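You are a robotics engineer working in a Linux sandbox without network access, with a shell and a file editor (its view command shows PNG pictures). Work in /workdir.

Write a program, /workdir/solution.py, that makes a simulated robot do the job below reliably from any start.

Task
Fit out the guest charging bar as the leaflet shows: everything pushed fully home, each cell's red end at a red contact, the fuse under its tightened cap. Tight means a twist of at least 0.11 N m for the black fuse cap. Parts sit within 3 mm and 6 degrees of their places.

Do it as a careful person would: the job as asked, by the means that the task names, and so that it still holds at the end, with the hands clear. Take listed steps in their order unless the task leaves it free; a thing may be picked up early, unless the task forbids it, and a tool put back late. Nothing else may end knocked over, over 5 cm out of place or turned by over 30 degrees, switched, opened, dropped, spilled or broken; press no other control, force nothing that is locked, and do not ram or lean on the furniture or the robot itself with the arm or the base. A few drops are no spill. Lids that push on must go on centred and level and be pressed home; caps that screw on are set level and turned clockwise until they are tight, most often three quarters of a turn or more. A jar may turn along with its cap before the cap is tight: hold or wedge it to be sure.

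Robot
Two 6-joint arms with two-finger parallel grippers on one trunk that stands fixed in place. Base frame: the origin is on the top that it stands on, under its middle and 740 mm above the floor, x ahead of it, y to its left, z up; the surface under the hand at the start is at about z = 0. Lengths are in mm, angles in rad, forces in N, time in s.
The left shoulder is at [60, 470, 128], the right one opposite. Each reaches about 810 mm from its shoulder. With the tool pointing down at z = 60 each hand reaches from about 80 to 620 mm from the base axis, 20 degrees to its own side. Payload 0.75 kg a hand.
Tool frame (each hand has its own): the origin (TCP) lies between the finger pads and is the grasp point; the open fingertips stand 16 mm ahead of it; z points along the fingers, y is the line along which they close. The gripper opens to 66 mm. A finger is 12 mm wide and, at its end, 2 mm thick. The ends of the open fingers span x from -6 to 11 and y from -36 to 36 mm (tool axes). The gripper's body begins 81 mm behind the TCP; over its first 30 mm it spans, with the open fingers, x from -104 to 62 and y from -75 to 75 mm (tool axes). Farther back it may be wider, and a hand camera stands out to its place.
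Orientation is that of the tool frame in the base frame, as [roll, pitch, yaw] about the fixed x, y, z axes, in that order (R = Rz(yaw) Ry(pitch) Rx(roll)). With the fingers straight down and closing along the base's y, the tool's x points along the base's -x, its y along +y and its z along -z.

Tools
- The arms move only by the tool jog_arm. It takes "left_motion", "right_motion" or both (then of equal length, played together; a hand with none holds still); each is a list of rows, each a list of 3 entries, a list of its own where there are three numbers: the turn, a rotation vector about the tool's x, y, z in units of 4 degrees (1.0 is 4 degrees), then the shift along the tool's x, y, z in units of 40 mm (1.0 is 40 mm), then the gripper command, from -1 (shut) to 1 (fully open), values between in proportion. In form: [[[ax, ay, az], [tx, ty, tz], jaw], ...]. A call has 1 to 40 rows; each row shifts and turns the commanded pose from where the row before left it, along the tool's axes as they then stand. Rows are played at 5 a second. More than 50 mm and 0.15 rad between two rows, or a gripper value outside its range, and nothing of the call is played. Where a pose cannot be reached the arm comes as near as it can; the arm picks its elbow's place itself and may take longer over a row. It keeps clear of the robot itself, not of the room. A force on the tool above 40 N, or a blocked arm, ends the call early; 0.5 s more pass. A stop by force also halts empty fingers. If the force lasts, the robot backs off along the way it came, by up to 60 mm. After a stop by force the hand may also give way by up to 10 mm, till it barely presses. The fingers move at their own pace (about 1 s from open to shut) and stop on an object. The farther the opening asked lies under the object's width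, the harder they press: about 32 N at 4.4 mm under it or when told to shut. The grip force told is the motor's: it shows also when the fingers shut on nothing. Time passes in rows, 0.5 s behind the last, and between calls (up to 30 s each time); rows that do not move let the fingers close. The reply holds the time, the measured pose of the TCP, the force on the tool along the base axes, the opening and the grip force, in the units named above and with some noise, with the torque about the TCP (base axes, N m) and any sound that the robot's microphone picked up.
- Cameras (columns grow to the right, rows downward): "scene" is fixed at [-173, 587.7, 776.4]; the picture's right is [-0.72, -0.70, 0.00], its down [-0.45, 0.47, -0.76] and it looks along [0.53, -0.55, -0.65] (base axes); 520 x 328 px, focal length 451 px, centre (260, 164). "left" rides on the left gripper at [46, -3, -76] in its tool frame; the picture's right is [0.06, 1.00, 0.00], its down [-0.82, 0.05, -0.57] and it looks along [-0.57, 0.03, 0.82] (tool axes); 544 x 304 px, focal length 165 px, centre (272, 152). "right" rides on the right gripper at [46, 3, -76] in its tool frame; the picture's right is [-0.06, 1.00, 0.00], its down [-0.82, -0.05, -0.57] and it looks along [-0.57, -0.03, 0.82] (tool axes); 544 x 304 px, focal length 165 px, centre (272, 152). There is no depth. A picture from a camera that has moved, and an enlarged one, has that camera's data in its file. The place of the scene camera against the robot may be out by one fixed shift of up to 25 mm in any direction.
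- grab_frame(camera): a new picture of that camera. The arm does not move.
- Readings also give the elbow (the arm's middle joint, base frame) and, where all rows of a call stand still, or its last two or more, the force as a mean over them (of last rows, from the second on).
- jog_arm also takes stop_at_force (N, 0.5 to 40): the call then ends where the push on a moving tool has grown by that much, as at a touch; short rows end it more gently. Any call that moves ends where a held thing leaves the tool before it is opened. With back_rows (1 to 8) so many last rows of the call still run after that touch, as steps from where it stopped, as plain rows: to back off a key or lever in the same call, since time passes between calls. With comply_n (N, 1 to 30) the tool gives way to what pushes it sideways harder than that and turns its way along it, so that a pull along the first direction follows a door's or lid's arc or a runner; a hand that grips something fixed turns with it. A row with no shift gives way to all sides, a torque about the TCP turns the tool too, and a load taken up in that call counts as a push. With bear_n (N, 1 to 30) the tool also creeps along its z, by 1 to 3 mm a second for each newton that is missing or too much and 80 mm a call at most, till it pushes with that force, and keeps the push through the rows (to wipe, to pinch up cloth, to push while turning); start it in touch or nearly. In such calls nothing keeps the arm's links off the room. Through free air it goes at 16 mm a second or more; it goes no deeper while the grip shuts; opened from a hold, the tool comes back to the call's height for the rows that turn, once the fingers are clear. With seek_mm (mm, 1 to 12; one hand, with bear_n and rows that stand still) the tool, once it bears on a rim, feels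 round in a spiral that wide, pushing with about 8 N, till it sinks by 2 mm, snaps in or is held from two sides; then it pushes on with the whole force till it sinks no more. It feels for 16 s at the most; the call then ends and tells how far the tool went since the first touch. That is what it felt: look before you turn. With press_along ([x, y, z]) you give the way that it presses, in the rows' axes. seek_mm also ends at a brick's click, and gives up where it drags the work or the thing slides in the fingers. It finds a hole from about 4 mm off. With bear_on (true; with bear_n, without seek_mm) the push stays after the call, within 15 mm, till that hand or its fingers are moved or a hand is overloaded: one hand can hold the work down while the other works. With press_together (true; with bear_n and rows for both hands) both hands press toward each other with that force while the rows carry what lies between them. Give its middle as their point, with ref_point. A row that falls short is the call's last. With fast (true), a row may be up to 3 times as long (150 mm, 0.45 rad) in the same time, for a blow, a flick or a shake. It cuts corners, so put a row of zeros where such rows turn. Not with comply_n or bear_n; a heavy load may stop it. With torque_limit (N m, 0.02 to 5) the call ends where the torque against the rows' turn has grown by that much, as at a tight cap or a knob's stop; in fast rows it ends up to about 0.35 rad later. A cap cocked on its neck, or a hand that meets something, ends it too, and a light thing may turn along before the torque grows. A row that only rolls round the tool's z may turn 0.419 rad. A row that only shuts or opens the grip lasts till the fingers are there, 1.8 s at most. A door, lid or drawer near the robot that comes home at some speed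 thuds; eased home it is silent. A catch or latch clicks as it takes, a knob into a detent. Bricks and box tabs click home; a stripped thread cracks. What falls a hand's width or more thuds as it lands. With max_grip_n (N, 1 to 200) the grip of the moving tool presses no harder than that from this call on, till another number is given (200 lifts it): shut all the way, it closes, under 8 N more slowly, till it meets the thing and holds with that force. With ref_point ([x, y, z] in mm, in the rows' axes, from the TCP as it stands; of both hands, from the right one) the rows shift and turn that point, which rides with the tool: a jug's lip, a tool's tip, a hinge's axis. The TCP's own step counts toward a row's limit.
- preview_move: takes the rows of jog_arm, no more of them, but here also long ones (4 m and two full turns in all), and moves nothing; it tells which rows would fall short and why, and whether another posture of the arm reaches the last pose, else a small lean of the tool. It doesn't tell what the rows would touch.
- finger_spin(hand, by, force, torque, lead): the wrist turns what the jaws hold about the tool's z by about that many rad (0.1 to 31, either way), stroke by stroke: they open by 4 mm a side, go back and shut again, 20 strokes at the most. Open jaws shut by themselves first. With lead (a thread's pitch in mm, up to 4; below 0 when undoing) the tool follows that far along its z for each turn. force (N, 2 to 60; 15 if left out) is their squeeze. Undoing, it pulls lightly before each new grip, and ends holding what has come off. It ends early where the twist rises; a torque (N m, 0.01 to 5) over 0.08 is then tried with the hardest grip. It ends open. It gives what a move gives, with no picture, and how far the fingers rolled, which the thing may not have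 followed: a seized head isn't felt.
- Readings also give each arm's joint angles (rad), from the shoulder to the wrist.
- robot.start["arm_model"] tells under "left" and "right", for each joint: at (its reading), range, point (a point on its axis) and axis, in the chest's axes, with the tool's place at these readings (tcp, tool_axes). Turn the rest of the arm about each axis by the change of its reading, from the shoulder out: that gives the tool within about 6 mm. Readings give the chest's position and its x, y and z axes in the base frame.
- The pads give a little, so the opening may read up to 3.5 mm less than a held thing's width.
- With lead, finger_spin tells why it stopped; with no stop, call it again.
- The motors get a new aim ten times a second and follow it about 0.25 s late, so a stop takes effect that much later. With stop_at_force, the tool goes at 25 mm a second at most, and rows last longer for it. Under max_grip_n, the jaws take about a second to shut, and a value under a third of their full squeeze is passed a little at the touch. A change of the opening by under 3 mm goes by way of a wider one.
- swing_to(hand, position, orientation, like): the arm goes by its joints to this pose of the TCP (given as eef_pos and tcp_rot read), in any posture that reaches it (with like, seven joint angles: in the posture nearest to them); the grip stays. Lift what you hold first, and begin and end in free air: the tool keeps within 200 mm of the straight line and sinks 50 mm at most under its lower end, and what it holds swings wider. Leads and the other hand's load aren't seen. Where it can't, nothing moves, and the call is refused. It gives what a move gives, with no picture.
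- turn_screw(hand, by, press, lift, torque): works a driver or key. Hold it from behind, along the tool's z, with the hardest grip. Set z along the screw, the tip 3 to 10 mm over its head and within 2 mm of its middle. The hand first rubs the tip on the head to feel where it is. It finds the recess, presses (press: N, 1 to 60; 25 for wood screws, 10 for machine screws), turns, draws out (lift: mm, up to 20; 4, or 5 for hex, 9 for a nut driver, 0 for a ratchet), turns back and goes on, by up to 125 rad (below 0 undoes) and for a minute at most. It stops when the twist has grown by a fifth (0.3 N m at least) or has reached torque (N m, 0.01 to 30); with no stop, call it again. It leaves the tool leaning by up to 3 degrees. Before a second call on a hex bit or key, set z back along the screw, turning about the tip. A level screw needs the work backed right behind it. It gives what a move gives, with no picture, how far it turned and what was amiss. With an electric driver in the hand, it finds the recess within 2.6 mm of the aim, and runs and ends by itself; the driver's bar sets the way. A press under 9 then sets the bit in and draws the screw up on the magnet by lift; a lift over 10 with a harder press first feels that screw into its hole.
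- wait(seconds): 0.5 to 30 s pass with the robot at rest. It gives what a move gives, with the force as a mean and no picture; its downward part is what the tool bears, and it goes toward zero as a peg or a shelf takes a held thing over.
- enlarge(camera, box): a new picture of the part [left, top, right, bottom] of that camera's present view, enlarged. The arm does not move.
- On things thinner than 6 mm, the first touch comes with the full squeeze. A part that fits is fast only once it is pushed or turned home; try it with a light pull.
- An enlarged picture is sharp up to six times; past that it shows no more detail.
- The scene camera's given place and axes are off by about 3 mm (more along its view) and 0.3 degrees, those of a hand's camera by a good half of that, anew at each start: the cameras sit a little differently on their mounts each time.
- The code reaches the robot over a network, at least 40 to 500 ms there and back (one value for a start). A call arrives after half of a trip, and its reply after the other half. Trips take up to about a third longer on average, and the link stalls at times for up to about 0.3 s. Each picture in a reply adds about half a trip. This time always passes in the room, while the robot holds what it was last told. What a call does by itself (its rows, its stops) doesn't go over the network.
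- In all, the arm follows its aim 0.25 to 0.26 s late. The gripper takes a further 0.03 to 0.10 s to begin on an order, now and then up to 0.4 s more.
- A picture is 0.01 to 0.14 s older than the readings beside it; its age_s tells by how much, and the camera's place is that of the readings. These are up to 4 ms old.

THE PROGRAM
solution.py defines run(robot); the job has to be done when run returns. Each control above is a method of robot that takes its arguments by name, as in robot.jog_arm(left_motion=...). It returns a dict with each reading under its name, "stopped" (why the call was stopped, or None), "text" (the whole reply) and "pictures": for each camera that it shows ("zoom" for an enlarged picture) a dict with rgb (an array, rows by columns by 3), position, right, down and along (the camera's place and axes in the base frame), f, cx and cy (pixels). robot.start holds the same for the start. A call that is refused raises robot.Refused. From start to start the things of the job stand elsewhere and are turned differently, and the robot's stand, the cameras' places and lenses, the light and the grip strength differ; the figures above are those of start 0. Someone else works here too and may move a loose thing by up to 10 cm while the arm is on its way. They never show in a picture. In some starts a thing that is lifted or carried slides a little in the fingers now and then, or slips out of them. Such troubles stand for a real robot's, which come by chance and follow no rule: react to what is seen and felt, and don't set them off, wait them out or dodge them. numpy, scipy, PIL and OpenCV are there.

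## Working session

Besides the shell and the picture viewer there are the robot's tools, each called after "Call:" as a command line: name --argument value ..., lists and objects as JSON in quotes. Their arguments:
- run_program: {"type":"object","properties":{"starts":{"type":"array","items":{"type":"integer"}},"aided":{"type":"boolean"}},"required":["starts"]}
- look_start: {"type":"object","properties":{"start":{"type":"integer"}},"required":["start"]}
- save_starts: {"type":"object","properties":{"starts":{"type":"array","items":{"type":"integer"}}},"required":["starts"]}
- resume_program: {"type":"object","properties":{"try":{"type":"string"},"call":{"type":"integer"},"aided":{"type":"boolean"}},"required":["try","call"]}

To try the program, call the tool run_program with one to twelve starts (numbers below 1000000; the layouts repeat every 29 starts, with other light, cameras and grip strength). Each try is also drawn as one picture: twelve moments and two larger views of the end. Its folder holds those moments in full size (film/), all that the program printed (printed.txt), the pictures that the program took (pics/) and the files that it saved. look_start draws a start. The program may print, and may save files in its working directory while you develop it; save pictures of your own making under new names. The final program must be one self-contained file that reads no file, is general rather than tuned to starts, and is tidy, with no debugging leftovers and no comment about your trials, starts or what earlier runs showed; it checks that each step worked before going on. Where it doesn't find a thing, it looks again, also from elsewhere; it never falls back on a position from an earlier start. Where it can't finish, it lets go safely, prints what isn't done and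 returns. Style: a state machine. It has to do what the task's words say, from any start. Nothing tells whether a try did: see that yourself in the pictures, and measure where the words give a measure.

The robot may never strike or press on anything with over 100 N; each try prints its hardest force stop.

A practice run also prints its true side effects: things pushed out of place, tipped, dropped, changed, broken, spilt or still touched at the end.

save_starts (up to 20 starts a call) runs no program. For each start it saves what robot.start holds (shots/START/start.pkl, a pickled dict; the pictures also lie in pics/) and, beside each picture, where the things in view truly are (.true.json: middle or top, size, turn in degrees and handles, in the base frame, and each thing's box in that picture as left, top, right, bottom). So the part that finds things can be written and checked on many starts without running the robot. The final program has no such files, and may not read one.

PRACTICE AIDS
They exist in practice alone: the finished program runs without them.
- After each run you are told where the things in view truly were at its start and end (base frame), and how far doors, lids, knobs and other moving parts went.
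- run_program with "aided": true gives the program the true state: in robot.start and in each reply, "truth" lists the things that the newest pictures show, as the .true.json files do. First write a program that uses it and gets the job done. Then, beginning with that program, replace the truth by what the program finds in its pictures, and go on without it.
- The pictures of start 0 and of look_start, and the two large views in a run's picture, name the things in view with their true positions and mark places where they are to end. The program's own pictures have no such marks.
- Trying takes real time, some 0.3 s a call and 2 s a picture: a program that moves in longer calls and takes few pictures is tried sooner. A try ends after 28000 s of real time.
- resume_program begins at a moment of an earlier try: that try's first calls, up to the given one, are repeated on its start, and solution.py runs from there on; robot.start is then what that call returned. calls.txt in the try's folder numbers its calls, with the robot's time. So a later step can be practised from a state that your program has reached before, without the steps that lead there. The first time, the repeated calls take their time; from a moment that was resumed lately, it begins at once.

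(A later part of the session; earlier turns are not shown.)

```bash
cd /workdir/dev; ls; wc -l src/*; grep -n "def press" -A90 src/80_job.py | head -200
```

```text
__pycache__
build.py
cal.pkl
cal2.pkl
dv.py
ed.py
ex.py
final_026.py
last.py
lay.py
lint.py
models.py
part.sh
parts.pkl
rb0.py
rec.py
rect.py
resume.txt
show.py
sol.py
src
src_bak1
src_bak2
src_bak3
src_bak4
st_chk.py
st_fuse.py
st_grip.py
st_ins.py
st_set.py
st_usb.py
strip.py
summ.sh
t_bar.py
t_cal.py
t_cell.py
t_d2.py
t_d3.py
t_dims.py
t_f2.py
t_faces.py
t_find.py
t_fr2.py
t_fr3.py
t_fr4.py
t_fric.py
t_hold.py
t_kin.py
t_lead.py
t_lead2.py
t_lead3.py
t_leaf.py
t_met.py
t_one.py
t_parts.py
t_plan.py
t_slid.py
t_tmp.py
t_two.py
tq.py
tr.py
why.py
   106 src/10_geom.py
    55 src/12_dev.py
   138 src/20_shape.py
   121 src/25_things.py
   236 src/30_vision.py
    81 src/32_search.py
   211 src/40_arm.py
    77 src/50_calib.py
   267 src/60_scene.py
   199 src/65_find.py
   230 src/70_plan.py
   202 src/75_rig.py
   472 src/80_job.py
  2395 total
307:    def press(self):
308-        """Set the part straight and push it home, harder each time, and once more after it has snapped."""
309-        arm, part = self.arm, self.part
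310-        if angle_between(self.hold.frame, self.seat) > 2.5 * DEG:
311-            arm.glide(self.tool_at(self.offset[2]), 3, (-2 * EZ, self.seat[:3, 3]))
312-            D.log("  straightened", self.offset, dg(gap(self.hold.frame, self.seat))[3:], arm.reply[arm.side + "_force"])  #D
313-        for force in part.fitting.forces[1 if self.snapped and part.doubts else 0:]:
314-            self.push(force, 0.5)
315-            if self.snapped or not self.entered:
316-                break
317-        if self.snapped and self.entered:
318-            force = min(force + 5, part.fitting.last)
319-            self.push(force, 0.5)
320-        for _ in range(3):
321-            if part.fitting is DROP and self.offset[2] > 1.5 and arm.bearing < 14:
322-                self.push(force, 1.0)
323-        arm.glide(self.centred(), 3, (-np.clip(force - arm.bearing + 5, 1, force) * EZ, self.seat[:3, 3]))
324-        D.log("  eased", self.offset, arm.reply[arm.side + "_force"])  #D
325-        if part.fitting.snaps and not self.snapped:
326-            self.sight(2.0)
327-            if not self.entered:
328-                raise Setback("it has slid off its seat")
329-        return State.TIGHTEN if part.fitting is SCREW else State.RELEASE
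330-
331-    def centred(self):
332-        """The tool's pose; as a USB plug leans with the hand, for that one it is shifted back over the port."""
333-        drift = (self.arm.tool - self.tool_at(0))[:3, 3] * (1, 1, 0) * (self.part.fitting is USB)
334-        return shifted(self.arm.tool, -np.clip(drift, -3.5, 3.5))
335-
336-    def push(self, force, share):
337-        """Bear down on the part while going that share of what is left of its way."""
338-        self.hold.check()
339-        self.arm.glide(shifted(self.centred(), -max(share * self.offset[2], 0.5) * EZ), 3, (-force * EZ, self.seat[:3, 3]), rest=2)
340-        D.log("  press", force, self.offset, dg(gap(self.hold.frame, self.seat))[3:], self.arm.reply[self.arm.side + "_force"])  #D
341-
342-    def tighten(self):
343-        """Run the cap down in strokes with a grip light enough to slip, and try it with a firm one where it stops."""
344-        arm, part, tight = self.arm, self.part, False
345-        part.frame, self.hold = self.seat, None
346-        for stroke in range(8):
347-            arm.set_jaw(35)
348-            arm.roll(-2.75 - arm.joints[5])
349-            over = pose(apply(part.frame, (27 - min(stroke, 3)) * EZ), axes_from(-part.frame[:3, 2], arm.tool[:3, 1]))
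350-            arm.settle(over, over[:3, 3], 0.7, 3)
351-            arm.set_jaw(0, max_grip_n=12)
352-            arm.glide(shifted(arm.tool, -1.5 * EZ), 3, (-2 * EZ, over[:3, 3]))
353-            D.log("  shut", arm.miss(over, over[:3, 3]), arm.opening, arm.twist, arm.reply[arm.side + "_force"])  #D
354-            stopped = arm.roll(4.9, torque_limit=0.07)
355-            D.log("  stroke", arm.miss(over, over[:3, 3]), arm.joints[5], arm.twist, arm.opening)  #D
356-            tight = (stopped or stroke > 3) and self.twist_tight()
357-            if tight or arm.opening < 15:
358-                break
359-        arm.set_jaw(36, max_grip_n=200)
360-        self.back_off()
361-        if not tight:
362-            raise Setback("it does not get tight")
363-        return State.CHECK
364-
365-    def twist_tight(self):
366-        """Twist in small steps with the full grip. Returns whether the cap has borne the torque."""
367-        arm, twists = self.arm, []
368-        arm.set_jaw(0, max_grip_n=200)
369-        while len(twists) < 20 and arm.joints[5] < HIGHEST[5]:
370-            arm.roll(0.04)
371-            twists.append(arm.twist)
372-            D.log("  twist", arm.twist, arm.joints[5], arm.opening)  #D
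373-            if sum(twists[-3:]) / 3 > TIGHT:
374-                return True
375-        return False
376-
377-    def release(self):
378-        self.let_go()
379-        return State.CHECK
380-
381-    def seen_home(self, part, view, rise=2.0):
382-        """Whether a view shows the part in its seat, no higher than by rise. Its pose is set to what is seen."""
383-        scene, (shape, known) = self.scene, self.scene.base_of(part)
384-        base = see_base(part, view, known, scene.seat_of(part), scene, 5.0)
385-        seat = part.nearest_alike(base @ part.seat, part.frame)
386-        others = scene.things(part, part.host, BAR, TRUNK) + [(shape, base)]
387-        fit = best_fit([view], part.shape, [seat, shifted(seat, 4 * EZ)], 3, (seat, stiffness((0.8, 0.8, 4), 0.06)), others)
388-        middle = pose(part.shape.centre)
389-        off = gap(part.nearest_alike(fit.frame, seat) @ middle, seat @ middle) / (1 + min(0.2 * part.doubts, 0.5))
390-        colour = colour_share(part, fit.frame, view, others)
391-        D.log("  check", part.name, dg(off), fit.support, fit.length, colour, "of", rise)  #D
392-        D.views("check", [view], (part, fit.frame), (part.host or "bar", base))  #D
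393-        home = fit.support > 0.3 and colour > 0.3 and norm(off[:2]) < 2.0 and off[2] < rise and norm(off[3:]) < 4 * DEG
394-        part.frame = scene.seat_of(part) if home else known @ inv(base) @ fit.frame
395-        return home
396-
397-    def about_seat(self, part):
```

```bash
cd /workdir/dev; sed -n 1,306p src/80_job.py
```

```text
# ---------------------------------------------------------------- the job

MOST_STEPS, MOST_SETBACKS, MOST_STOPOVERS = 700, 12, 8
TIGHT = 0.22    # N m at the wrist: the 0.11 asked for, the joint's friction, and a margin
SURVEY_SHIFTS = ((0, 0, 0), (45, 70, 0), (-45, -70, 0), (0, 100, -50), (0, -100, -50))


class State(enum.Enum):
    CALIBRATE = enum.auto()
    SURVEY = enum.auto()
    CHOOSE = enum.auto()
    LOCATE = enum.auto()
    SEARCH = enum.auto()
    PLAN = enum.auto()
    APPROACH = enum.auto()
    GRIP = enum.auto()
    CARRY = enum.auto()
    SET_DOWN = enum.auto()
    INSERT = enum.auto()
    PRESS = enum.auto()
    TIGHTEN = enum.auto()
    RELEASE = enum.auto()
    CHECK = enum.auto()
    INSPECT = enum.auto()
    RECOVER = enum.auto()
    FINISH = enum.auto()
    DONE = enum.auto()


class Job:
    """The state machine: each state is the method of its name, which returns the next state."""

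    def __init__(self, robot):
        self.robot, self.scene = robot, Scene()
        self.rig = Rig(robot, self.scene)
        self.part = self.scene.parts[0]
        self.arm = self.leg = self.hold = None
        self.base = None        # the pose of what the part goes into, as the working arm sees it
        self.views = []
        self.surveys = 0
        self.low = False        # whether the working hand is down among the things

    def run(self):
        state = State.CALIBRATE
        state = D.resume(self, state)  #D
        for step in itertools.count():
            if state is State.DONE:
                break
            if step > MOST_STEPS and state in (State.CHOOSE, State.LOCATE):
                state = State.FINISH
            D.state(state)  #D
            try:
                state = getattr(self, state.name.lower())()
            except Exception as trouble:
                if not isinstance(trouble, Setback): import traceback; D.log("CRASH", traceback.format_exc())  #D
                print(f"{self.part.name}, {state.name.lower()}: {trouble}"[:110])
                D.log("SETBACK", trouble)  #D
                self.part.setbacks += 1
                state = State.DONE if state is State.FINISH or self.part.setbacks > MOST_SETBACKS + 3 else State.RECOVER
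            if D.clock > 1900 or D.n > 1000: D.log("OVERTIME"); break  #D
        left = [part.name for part in self.scene.loose]
        print("Not done: " + ", ".join(left) if left else "The bar is fitted out.")

    # finding

    def calibrate(self):
        for arm in self.rig.arms:
            self.rig.park(arm)
        for arm in self.rig.arms:
            self.rig.calibrate(arm)
        self.scene.leaflets = [self.scene.bar @ pose((330, y, 0)) for y in range(-800, 801, 400)]
        return State.SURVEY

    def survey(self):
        scene = self.scene
        views = self.rig.survey(SURVEY_SHIFTS[self.surveys % len(SURVEY_SHIFTS)])
        self.surveys += 1
        loose = sorted(scene.loose, key=plainness)
        for part in loose:
            part.frame = None
        block = find_block(views, scene)
        scene.block, scene.clutter = scene.block if block is None else block, []
        scene.leaflets = find_leaflets(views, scene) or scene.leaflets
        if scene.block is None:
            raise Setback("the block is not to be seen")
        scene.clutter = find_clutter(views, scene)
        for part in loose:
            fit = find_part(part, views, scene)
            part.frame = fit.frame if fit.support * fit.belief > (0.15 if part is self.part and self.surveys > 1 else 0.25) else None
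            D.log("  found", part.name, ps(fit.frame), fit.support, fit.belief)  #D
        D.views("survey", views, *[(part, part.frame) for part in scene.parts])  #D
        return State.CHOOSE

    def choose(self):
        if not self.scene.loose:
            return State.INSPECT
        self.part = self.scene.loose[0]
        if self.part.frame is None:
            raise Setback("it is not to be seen")
        return State.LOCATE

    def locate(self):
        part, scene = self.part, self.scene
        core = apply(part.frame, 0.7 * part.shape.hull + 0.3 * part.shape.centre)
        self.views = self.rig.look_twice(part.middle, 170, part.shape.radius + 35, core, part)
        fits = [fit_part(part, self.views, [part.frame], scene, 7)] if self.views else [Fit(part.frame)]
        fits += [search_near(part, view, part.middle, 14, self.views, scene) for view in self.views]
        fit = max(fits, key=lambda fit: fit.evidence)
        D.log("  located", ps(fit.frame), np.array([f.support * f.belief for f in fits]), fit.belief, "moved", dg(gap(part.nearest_alike(fit.frame, part.frame), part.frame)))  #D
        D.views("locate", self.views, (part, fit.frame))  #D
        if fit.support * fit.belief < part.least_support - 0.015 * part.setbacks:
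            return State.SEARCH
        part.frame = fit.frame
        for other in scene.parts:
            if other is not part and not other.seated and other.frame is not None and norm(other.middle - part.middle) < 70:
                fit = fit_part(other, self.views, [other.frame], scene, 6)
                other.frame = fit.frame if fit.support * fit.belief > 0.4 else other.frame
        return State.PLAN

    def search(self):
        """Look around the place where the part was believed to be."""
        part, place = self.part, self.part.middle * (1, 1, 0) + 25 * EZ
        part.rule_out()
        views = self.rig.look_twice(place, 270, 135, place + circle(70, 0, count=12), part)
        fit = find_part(part, views, self.scene)
        D.log("  searched", ps(fit.frame), fit.support, fit.belief)  #D
        D.views("search", views, (part, fit.frame))  #D
        part.frame = fit.frame if fit.support * fit.belief > 0.25 else None
        raise Setback("it was not where it had been")

    def plan(self):
        """Plan the next carry. If no grip reaches the part, a neighbour is taken aside, or the fingers may nudge things."""
        part, scene, arms = self.part, self.scene, self.rig.arms
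        if part is not scene.loose[0]:
            self.leg = Planner(part, scene, arms).leg_aside() or Planner(part, scene, arms, 2.0).leg_aside()
        else:
            self.leg = Planner(part, scene, arms).first_leg()
            others = [other for other in scene.loose[1:] if other.frame is not None and not other.setbacks and other.stopovers < 2]
            ends = np.array([part.middle, scene.seat_of(part)[:3, 3]])
            for other in sorted(others, key=lambda other: norm(ends - other.middle).min())[:3] if self.leg is None else ():
                if Planner(part, scene, arms, without=other).first_leg():
                    self.part = other
                    return State.LOCATE
            self.leg = self.leg or Planner(part, scene, arms, 2.0 + 0.5 * min(part.setbacks, 4)).first_leg()
        if self.leg is None:
            if part.setbacks % 2:
                part.rule_out()
            raise Setback("no grip reaches it")
        self.arm = self.leg.arm
        D.log("  leg", self.arm.side, "w", self.leg.grip.width, "tilt", self.leg.grip.tilt / DEG, "tool", ps(self.part.frame @ self.leg.grip.tool), "goal", ps(self.leg.goal), self.leg.seats)  #D
        return State.APPROACH

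    # picking up

    def approach(self):
        """Come up to the grip in steps, and see after each that the part is still there."""
        arm, part, grip = self.arm, self.part, self.leg.grip
        others = self.scene.things(part, TRUNK)
        part.failures.append(part.frame @ grip.tool)
        arm.set_jaw(room_cost(part.frame @ grip.tool, grip.width, others, 4.0)[1])
        self.rig.travel(arm, route_to(arm, part.frame @ grip.tool @ pose(-BACK * EZ), self.scene.things()))
        for back, spread in ((BACK, 5.0), (36.0, 2.5)):
            if back < BACK:
                self.low = True
                unless_stopped(arm.glide(part.frame @ grip.tool @ pose(-back * EZ), 12))
            self.views.append(arm.photograph(part.middle + (part.shape.radius + 10) * sphere_points(30)))
            reaches = narrowing(spread, self.views[-1:], part.frame)
            fit = fit_shape(self.views, part.shape, part.frame, reaches, (part.frame, stiffness(spread, 0.05)), others, 1.2)
            here = fit_shape(self.views[-1:], part.shape, fit.frame, reaches[-1:], (fit.frame, stiffness(0.5, 0.01)), others)
            colour = colour_share(part, fit.frame, self.views[-1], others)
            D.log("  near", dg(gap(fit.frame, part.frame)), fit.support, here.support, here.length, colour)  #D
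            D.views("near", self.views[-1:], (part, fit.frame))  #D
            if here.length > 15 and (here.support < 0.2 or colour < 0.25):
                raise Setback("it is no longer there")
            part.frame = fit.frame
        return State.GRIP

    def grip(self):
        arm, part, grip = self.arm, self.part, self.leg.grip
        goal = part.frame @ grip.tool
        for back, tolerance in ((18, 1.5), (0, 0.8)):
            arm.settle(goal @ pose(-back * EZ), apply(goal, (10 - back) * EZ), tolerance, 3)
            miss = arm.miss(goal @ pose(-back * EZ), apply(goal, 10 * EZ))
            D.log("  miss", back, miss, arm.reply[arm.side + "_force"])  #D
            if norm(miss) > 3.5:
                raise Setback("the fingers met something")
        slack = 5 if self.leg.seats else max(5, 0.18 * grip.width)
        for squeeze, margin in ((8, 6), (200, 3)):
            arm.set_jaw(0, max_grip_n=squeeze)
            D.log("  opening", arm.opening, "of", grip.width, "miss", arm.miss(goal, goal[:3, 3]), arm.reply[arm.side + "_grip_force"])  #D
            if not max(grip.width - slack, 2.0) < arm.opening < grip.width + margin:
                arm.set_jaw(max(arm.opening, grip.width) + 8, max_grip_n=200)
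                raise Setback("the fingers did not close on it as planned")
        part.failures.pop()
        self.hold, self.base = Hold(arm, part, grip), self.scene.base_of(part)[1]
        arm.heard = part.sounds if self.entered else ""
        return State.PRESS if self.entered else State.CARRY

    def carry(self):
        arm, part, hold = self.arm, self.part, self.hold
        hold.check(arm.glide(shifted(arm.tool, LIFT * EZ), 7))
        if not self.leg.seats:
            return State.SET_DOWN
        self.bring(shifted(self.leg.goal, (part.entry + HOVER) * EZ))
        self.sight(4.0)
        tool = self.tool_at(0)
        room = clearance(apply(tool, np.vstack([both_fingers(FINGER_POINTS, arm.opening), BODY_POINTS])), self.scene.things(part))
        D.log("  room", room, "leeway", leeway(arm.joints_for(tool)), "support", hold.support)  #D
        if room < -1.0 or leeway(arm.joints_for(tool)) < -0.03 or hold.support < 0.15:
            raise Setback("it lies askew in the fingers")
        return State.INSERT

    def bring(self, frame):
        self.rig.travel(self.arm, route_to(self.arm, self.hold.tool_for(frame), self.scene.things(self.part), self.hold.load))
        self.hold.check()

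    def set_down(self):
        arm, hold, goal = self.arm, self.hold, self.leg.goal
        self.bring(shifted(goal, LIFT * EZ))
        view = arm.photograph(apply(hold.frame, self.part.shape.hull * 1.3))
        hold.sight(view, [])
        D.views("set", [view], (self.part, hold.frame))  #D
        for height, pace in ((8, 10), (-1, 3)):
            hold.check(arm.glide(hold.tool_for(shifted(goal, height * EZ)), pace))
        self.let_go()
        self.part.stopovers += 1
        return State.CHOOSE if self.part.setbacks < MOST_SETBACKS and self.part.stopovers < MOST_STOPOVERS else State.FINISH

    def let_go(self):
        arm, hold = self.arm, self.hold
        self.part.frame, self.hold = hold.frame, None
        arm.set_jaw(room_cost(arm.tool, max(hold.grip.width, arm.opening), self.scene.things(self.part), 4.0, 0)[1])
        self.back_off()

    def back_off(self):
        """Draw the hand back along the fingers, or upward where there is no room for that."""
        if self.low:
            arm, tool = self.arm, self.arm.tool
            behind = tool @ pose(-BACK * EZ)
            free = leeway(arm.joints_for(behind)) > -0.02 and clearance(apply(behind, BODY_POINTS), self.scene.things()) > 2
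            self.low = False
            arm.glide(behind if free else shifted(tool, LIFT * EZ), 11)

    # seating

    @property
    def seat(self):
        return self.part.nearest_alike(self.base @ self.part.seat, self.hold.frame)

    @property
    def offset(self):
        """Where the held part's leading end is against its place in the seat."""
        end = min(self.part.shape.low[2], 0) * EZ * (self.part.fitting is not CLIP)
        return apply(self.hold.frame, end) - apply(self.seat, end)

    @property
    def entered(self):
        return norm(self.offset[:2]) < 5 and -6 < self.offset[2] < self.part.entry - self.part.fitting.depth \
            and angle_between(self.hold.frame, self.seat) < 0.3

    @property
    def snapped(self):
        return self.arm.heard.rfind("snap") > self.arm.heard.rfind("pop")

    def tool_at(self, height, aside=(0, 0)):
        return self.hold.tool_for(shifted(self.seat, np.r_[aside, height]))

    def sight(self, spread):
        """See the held part and what it goes into in one picture."""
        part, hold, shape = self.part, self.hold, self.scene.base_of(self.part)[0]
        view = self.arm.photograph(np.vstack([apply(hold.frame, part.shape.hull), self.seat[:3, 3] + box(64, 64, 1)]))
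        others = self.scene.things(part, part.host, BAR, TRUNK)
        hold.sight(view, others + [(shape, self.base)])
        self.base = see_base(part, view, self.base, hold.frame, self.scene, spread)
        D.log("  offset", self.offset, dg(gap(hold.frame, self.seat))[3:])  #D
        D.views("sight", [view], (part, hold.frame), (part.host or "bar", self.base))  #D

    def insert(self):
        """Lower the part lightly on its opening, and again a little aside, till it sinks in."""
        arm, part, aim = self.arm, self.part, Aim(self.part.play, self.arm.tool[:3, 1])
        for _ in range(14):
            self.hold.check(arm.glide(self.tool_at(part.entry + 7)))
            self.sight(2.0)
            aside = aim.best()
            mouth = self.seat[:3, 3] + np.r_[aside, 2.5]
            arm.settle(self.tool_at(part.entry + 2.5, aside), mouth, 0.3 + 0.35 * part.play, 3)
            before = self.offset
            for depth in (7, 10):
                self.hold.check(arm.glide(self.tool_at(part.entry - depth, aside), 3, (-2 * EZ, mouth)))
                D.log("  peck", aside, before, self.offset, "IN" if self.entered else "out", arm.reply[arm.side + "_force"])  #D
                if self.entered or self.offset[2] > part.entry - 1.5:
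                    break
            if self.entered and self.truly_entered():
                return State.PRESS
            aim.missed(aside, before[:2], self.offset[:2])
        part.failures.append(self.tool_at(0))
        raise Setback("it does not go in")

    def truly_entered(self):
        """A part may have slid in the fingers instead. Unless it sank deep with little force, it is looked at."""
        part, light = self.part, self.arm.bearing < 13.5
        if part.fitting is DROP or light and self.offset[2] < part.entry - 4.5:
            return light
        self.sight(2.0)
        return self.entered
```

```bash
cd /workdir/dev; sed -n 396,472p src/80_job.py; cat src/70_plan.py
```

```text
    def about_seat(self, part):
        seat = self.scene.seat_of(part)
        return np.vstack([apply(seat, part.shape.hull * 1.2), seat[:3, 3] + box(90, 90, 1)])

    def confirm_home(self, part, rise=2.0):
        """Measure the part from one side, and if need be from another."""
        seat = self.scene.seat_of(part)[:3, 3]
        dislike = 4 * self.rig.hidden(seat, 170, seat + lathe([(10, 2), (10, 12)], count=6), part) + 6 * VIEW_WAYS[:, 2]
        for _ in range(2):
            view = self.rig.look_at(seat, 170, self.about_seat(part), dislike)[1]
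            if view:
                if self.seen_home(part, view, rise):
                    return
                dislike += 4 * ramp(VIEW_WAYS @ unit(view.camera[:3, 3] - seat), 0.3, 0.9)
        self.part, part.seated = part, False
        part.doubts += 1
        raise Setback("it is not home")

    def check(self):
        """A part that has not snapped, or does not look right from where the hand is, is measured from the side."""
        part, snapped = self.part, self.snapped
        part.sounds = self.arm.heard
        if not (snapped and self.seen_home(part, self.arm.photograph(self.about_seat(part)))):
            self.confirm_home(part, 1.3 if part.fitting.snaps and not snapped else 2.0)
        part.seated = True
        return State.CHOOSE

    def inspect(self):
        """See that everything that shows is still in its seat."""
        targets = apply(self.scene.bar, [(0, y, 60) for y in (130, -40, -205)])
        for k, target in enumerate(targets):
            parts = [part for part in self.scene.parts[1:] if norm(targets - part.middle).argmin() == k]
            points = np.vstack([self.about_seat(part) for part in parts])
            view = self.rig.look_at(target, 220, points, 5 * norm(VIEW_WAYS - unit((-1, 0, 1.5))), 1.0)[1]
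            for part in parts:
                if not (view and self.seen_home(part, view)):
                    self.confirm_home(part)
        return State.FINISH

    # when things go wrong

    def recover(self):
        arm, part, hold = self.arm, self.part, self.hold
        if hold and not hold.lost and not self.entered:
            if part.setbacks <= MOST_SETBACKS:
                arm.glide(shifted(arm.tool, 25 * EZ))
                for goal in itertools.islice(places_to_leave(part, self.scene, arm, hold.frame, hold.inside, hold.grip.width), 12):
                    if route_to(arm, hold.tool_for(shifted(goal, LIFT * EZ)), self.scene.things(part), hold.load):
                        self.leg = Leg(arm, hold.grip, goal, False)
                        return State.SET_DOWN
            self.lower()
        if hold:
            self.let_go()
        self.back_off()
        if part.setbacks >= MOST_SETBACKS:
            return State.FINISH
        if not self.scene.leaflets:
            return State.CALIBRATE
        return State.SURVEY if part.frame is None else State.CHOOSE

    def lower(self):
        """Take the held part straight down as far as there is room."""
        arm, things = self.arm, self.scene.things(self.part)
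        points = apply(arm.tool, np.vstack([self.hold.load, both_fingers(FINGER_POINTS, arm.opening), BODY_POINTS]))
        depth = next(depth for depth in itertools.count(0, 2) if clearance(points - depth * EZ, things) < 2)
        arm.glide(shifted(arm.tool, -depth * EZ), 5)

    def finish(self):
        for arm in self.rig.arms:
            self.rig.park(arm)
        return State.DONE


def run(robot):
    robot = D.begin(robot); D.job = Job(robot); D.job.run(); return  #D
    Job(robot).run()
# ---------------------------------------------------------------- planning

BACK, LIFT, HOVER = 80.0, 45.0, 30.0
VIEW_WAYS = np.array([EZ] + [turn(EZ * bearing * DEG) @ turn(EY * slant * DEG) @ EZ
                             for slant in (10, 20, 30, 42, 55) for bearing in range(0, 360, 30)])


def route_to(arm, goal, things, load=None, margin=20.0):
    """Joint angles that lead to a pose clear of the things, or None. The load is points in the tool's frame."""
    points = np.vstack([both_fingers(FINGER_POINTS[::2], arm.opening), BODY_POINTS] + ([] if load is None else [load]))
    stops = [arm.joints, arm.joints_for(goal)]
    ends = [arm.tool_at(joints) for joints in stops]
    rooms = [clearance(apply(tool, points), things) for tool in ends]
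    for tool, joints in zip(ends, list(stops)):
        inward = unit((arm.shoulder - apply(tool, -HAND * EZ)) * (1, 1, 0))
        for height in (50, 110, 180, 250):
            trials = arm.joints_for(np.array([shifted(tool, height * EZ + inward * pull) for pull in range(0, 300, 10)]))
            stops.append(np.clip(trials[np.argmax(trials[:, 2] > min(joints[2], 0.6) - 0.01)], LOWEST, HIGHEST))
        stops.append(np.r_[arm.joints_for(pose((270, arm.sign * max(arm.sign * tool[1, 3], 60), 260), DOWN))[:5], joints[5]])

    def span(first, second):
        return np.abs(stops[second] - stops[first]) @ (500, 400, 250, 150, 150, 80)

    def clear(first, second):
        for joints in np.linspace(stops[first], stops[second], int(span(first, second) / 25) + 2)[1:]:
            tool = arm.tool_at(joints)
            needed = min([margin] + [room - 2 + 0.1 * norm((tool - end)[:3, 3]) for room, end in zip(rooms, ends)])
            if clearance(apply(tool, points), things) < needed:
                return False
        return True

    queue, reached = [(0.0, [0])], set()
    while queue:
        length, path = heapq.heappop(queue)
        last = path[-1]
        if last not in reached and (last == 0 or clear(*path[-2:])):
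            if last == 1:
                return [stops[k] for k in path[1:]]
            reached.add(last)
            for k in set(range(len(stops))) - reached:
                heapq.heappush(queue, (length + span(last, k) + span(k, 1) - span(last, 1) + 30, path + [k]))
    return route_to(arm, goal, things, load, margin / 2) if margin > 5 else None


def viewpoints(arm, target, distance):
    """Poses of the tool, by way and roll, from which its camera sees a point clear of the fingers."""
    eyes = np.array([pose(target + distance * way, axes_from(-way, EY)) for way in VIEW_WAYS])
    rolls = np.array([spin(roll * DEG) for roll in range(0, 360, 30)])
    sight = pose(arm.mount[:3, 3], turn(EY * -9 * DEG))
    return eyes[:, None] @ rolls @ inv(sight)


def reach_cost(arm, tools, lift=LIFT, back=BACK):
    """How awkward it is for an arm to be at these poses, over them and behind them; infinite out of reach."""
    raised = tools.copy()
    raised[..., 2, 3] += lift
    least = np.min([leeway(arm.joints_for(poses)) for poses in (tools, raised, tools @ pose(-back * EZ))], axis=0)
    return np.where(least > 0.04, 1.5 * ramp(least, 0.3, 0.04) ** 2, np.inf)


def room_cost(tool, width, things, give=0.0, back=BACK):
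    """How cramped the hand is as it comes to a grip or leaves it, and how wide it should open for that.

    The fingers may nudge things by as much as is given."""
    body = clearance(apply(tool, np.vstack([BODY_POINTS, BODY_POINTS[::3] - back * EZ])), things)
    best = (np.inf, min(width + 6, OPEN))
    if body < 5 - give:
        return best
    for opening in sorted({min(width + extra, OPEN) for extra in (16, 10, 6)}, reverse=True):
        points = both_fingers(FINGER_POINTS, opening)
        path = np.vstack([points, both_fingers(FINGER_TIP, width + 2), both_fingers(FINGER_TIP, (width + opening) / 2)]
                         + [both_fingers(FINGER_TIP, opening) - step * EZ for step in (8, 16, 26, 38)])
        path = apply(tool, path)
        room = clearance(path, things, 5)
        if room > -0.5 - give and path[:, 2].min() > -0.5:
            best = min(best, (3 * (max(4.5 - room, 0) / 5) ** 2 + 0.8 * ramp(opening - width, 16, 6) ** 2, opening))
        if room > 4.5 or room < -8 - give:
            break
    return best[0] + 1.5 * ramp(body, 20, 5) ** 2, best[1]


def seating_cost(part, grip, tool):
    """How poorly a grip, with the tool so posed at the seat, serves to seat the part."""
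    slant = np.arccos(np.clip(-tool[2, 2], -1, 1))
    if not grip.seats or slant > part.fitting.slant * DEG:
        return np.inf
    if part.fitting is CLIP:
        return (slant / (30 * DEG)) ** 2 + 20 * abs(tool[2, 1])
    return ((grip.tilt - part.best_tilt) / (45 * DEG)) ** 2 + 2.5 * (part.fitting is USB and slant > 65 * DEG)


def resting_places(part, scene, ups, present):
    """Poses other than the present one, with one of these ways up, in which a part can be set on the free table, and their cost."""
    things, places = scene.things(part, BAR, TRUNK), []
    for y in (-250, -170, -80, 80, 170, 250):
        spot = np.array([scene.bar[0, 3] - 112, y, 0])
        if clearance(spot + lathe([(20, 13), (50, 13)], count=12), things) > 12:
            for up, yaw in itertools.product(ups, range(0, 360, 30)):
                frame = spin(yaw * DEG) @ pose(axes=turn_between(up, EZ)) @ pose(-part.shape.centre)
                frame = shifted(frame, spot - apply(frame, part.shape.points)[:, 2].min() * EZ)
                if norm(gap(part.nearest_alike(frame, present), present) * np.repeat([1, 60], 3)) > 40:
                    places.append((frame, 4.0 if up[2] > 0.9 and part.fitting is not SCREW else 2.5))
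    return places


def places_to_leave(part, scene, arm, frame, inside, width):
    """Poses on the table, the best first, for a part at this pose that lies so in an arm's hand."""
    places = resting_places(part, scene, part.rests + [frame[2, :3], -inside[2, :3]], frame)
    if places:
        frames = np.array([part.nearest_alike(place, pose(axes=DOWN) @ inside) if not part.folds and abs(place[2, 2]) < 0.5 else place
                           for place, _ in places])
        tools, things = frames @ inv(inside), scene.things(part)
        steady = np.array([max(abs(place[2, :3] @ up) for up in part.rests) > 0.98 for place in frames])
        costs = reach_cost(arm, tools) + [toll for _, toll in places] + 2.0 * ~steady + norm((frames - frame)[:, :3, 3]) / 300
        yield from (frames[k] for k in np.argsort(costs) if costs[k] < np.inf and room_cost(tools[k], width, things)[0] < np.inf)


@dataclass
class Leg:
    """One carry: by which arm and grip, and to which pose of the part."""
    arm: Arm
    grip: Grip
    goal: np.ndarray
    seats: bool


class Planner:
    """Finds the cheapest way to a part's seat, if need be with the part set down and gripped anew on the way."""

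    def __init__(self, part, scene, arms, give=0.0, without=None):
        self.part, self.scene, self.arms, self.give, self.things = part, scene, arms, give, scene.things(part, without)
        self.tools = np.array([grip.tool for grip in part.grips])
        self.alike = np.unique([self.kind_of(grip) for grip in part.grips], axis=0, return_inverse=True)[1].ravel()
        self.frames, self.tolls, self.backs, self.costs, self.checked = [], [], [], [], set()

    def kind_of(self, grip):
        """What is the same for grips that the part's symmetry turns into each other."""
        level = grip.tool[:, 1 if abs(grip.tool[2, 1]) < 0.5 else 2]
        bearing = complex(*level[:2]) ** self.part.folds
        return np.round(np.r_[grip.tool[2], grip.width, bearing.real, bearing.imag] + 1e-4, 2) + 0.0

    def awkwardness(self, tools, height, lift=LIFT, back=BACK):
        """For each arm the cost of these poses of the tool, at which the hand must keep a height over the table."""
        slant = np.arccos(np.clip(-tools[:, 2, 2], -1, 1))
        usable = ((tools[:, 2, :3] @ BODY_POINTS.T).min(1) + tools[:, 2, 3] > height) & (slant < 85 * DEG)
        costs = np.full((len(self.arms), len(tools)), np.inf)
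        if usable.any():
            costs[:, usable] = [reach_cost(arm, tools[usable], lift, back) for arm in self.arms]
        for failed in self.part.failures:
            apart = np.minimum(angle_between(tools, failed), angle_between(tools, failed @ spin(np.pi)) + 15 * DEG)
            costs += 2.5 * ramp(apart, 50 * DEG, 0) * (norm(tools[:, :3, 3] - failed[:3, 3]) < 30)
        return costs + 0.4 * (slant / (45 * DEG)) ** 2

    def add_place(self, frame, toll, height, lift=LIFT, back=BACK):
        self.frames.append(frame)
        self.tolls.append(toll)
        self.backs.append(back)
        self.costs.append(self.awkwardness(frame @ self.tools, height, lift, back) + [grip.cost / 2 for grip in self.part.grips])

    def check(self, place, k):
        """Add the cost of the room that a grip has at a place. Returns whether that was known already."""
        if (place, k) in self.checked:
            return True
        self.checked.add((place, k))
        grip, give = self.part.grips[k], self.give if place < 2 else 0.0
        self.costs[place][:, k] += room_cost(self.frames[place] @ grip.tool, grip.width, self.things, give, self.backs[place])[0]
        return False

    def cheapest(self):
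        """The cost and the carries, as (arm, place, grip, place, grip), of the way from place 0 to place 1."""
        order = np.argsort(self.alike, kind="stable")
        firsts = np.searchsorted(self.alike[order], np.arange(self.alike.max() + 1))
        kinds = np.minimum.reduceat(np.array(self.costs)[..., order], firsts, axis=2).reshape(len(self.frames), -1)
        onward, stops = [kinds[1]], []
        for _ in range(3):
            stops.append(kinds + ((kinds + onward[-1]).min(1) + self.tolls)[:, None])
            onward.append(np.minimum(kinds[1], stops[-1].min(0)))
        place, carries = 0, []
        total = (kinds[0] + onward[-1]).min()
        while place != 1 and total < np.inf:
            rest = onward.pop()
            choice = (kinds[place] + rest).argmin()
            goal = 1 if rest[choice] == kinds[1, choice] else stops[len(onward) - 1][:, choice].argmin()
            side, kind = divmod(choice, len(firsts))
            taken, left = (np.where(self.alike == kind, self.costs[end][side], np.inf).argmin() for end in (place, goal))
            carries.append((side, place, taken, goal, left))
            place = goal
        return total, carries

    def solve(self):
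        while True:
            total, carries = self.cheapest()
            if all([self.check(*end) for carry in carries for end in (carry[1:3], carry[3:5])]):
                return total, carries

    def first_leg(self):
        part, seat = self.part, self.scene.seat_of(self.part)
        self.add_place(part.frame, np.inf, 5)
        self.add_place(seat, np.inf, 5, part.entry + HOVER, 0)
        self.costs[1] += [seating_cost(part, grip, seat @ grip.tool) for grip in part.grips]
        total, carries = self.solve()
        if total > 4:
            for place in (0, 1):
                for k in np.flatnonzero(self.costs[place].min(0) < np.inf):
                    self.check(place, k)
            for frame, toll in resting_places(part, self.scene, part.rests + [part.frame[2, :3]] * (part.stopovers > 0), part.frame):
                self.add_place(frame, toll, 9)
            total, carries = self.solve()
        if not carries:
            return self.leg_aside() if self.costs[0].min() > 2.5 or part.stopovers <= part.setbacks else None
        side, _, taken, goal, left = carries[0]
        return Leg(self.arms[side], part.grips[taken], self.frames[goal] @ self.tools[left] @ inv(self.tools[taken]), goal == 1)

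    def leg_aside(self):
        """A carry to the free table, for which the grip may be askew."""
        part = self.part
        grips = [variant for grip in part.grips if (part.frame @ grip.tool)[2, 2] < -0.45 for variant in grip.variants()]
        tools = part.frame @ np.array([grip.tool for grip in grips]).reshape(-1, 4, 4)
        costs = self.awkwardness(tools, 5) + [grip.cost / 2 for grip in grips]
        queue = [(costs[side, k], False, side, k) for side, k in np.argwhere(costs < np.inf)]
        heapq.heapify(queue)
        while queue:
            cost, checked, side, k = heapq.heappop(queue)
            if checked:
                for goal in places_to_leave(part, self.scene, self.arms[side], part.frame, inv(grips[k].tool), grips[k].width):
                    return Leg(self.arms[side], grips[k], goal, False)
            elif (room := room_cost(tools[k], grips[k].width, self.things, self.give)[0]) < np.inf:
                heapq.heappush(queue, (cost + room, True, side, k))
        return None
```

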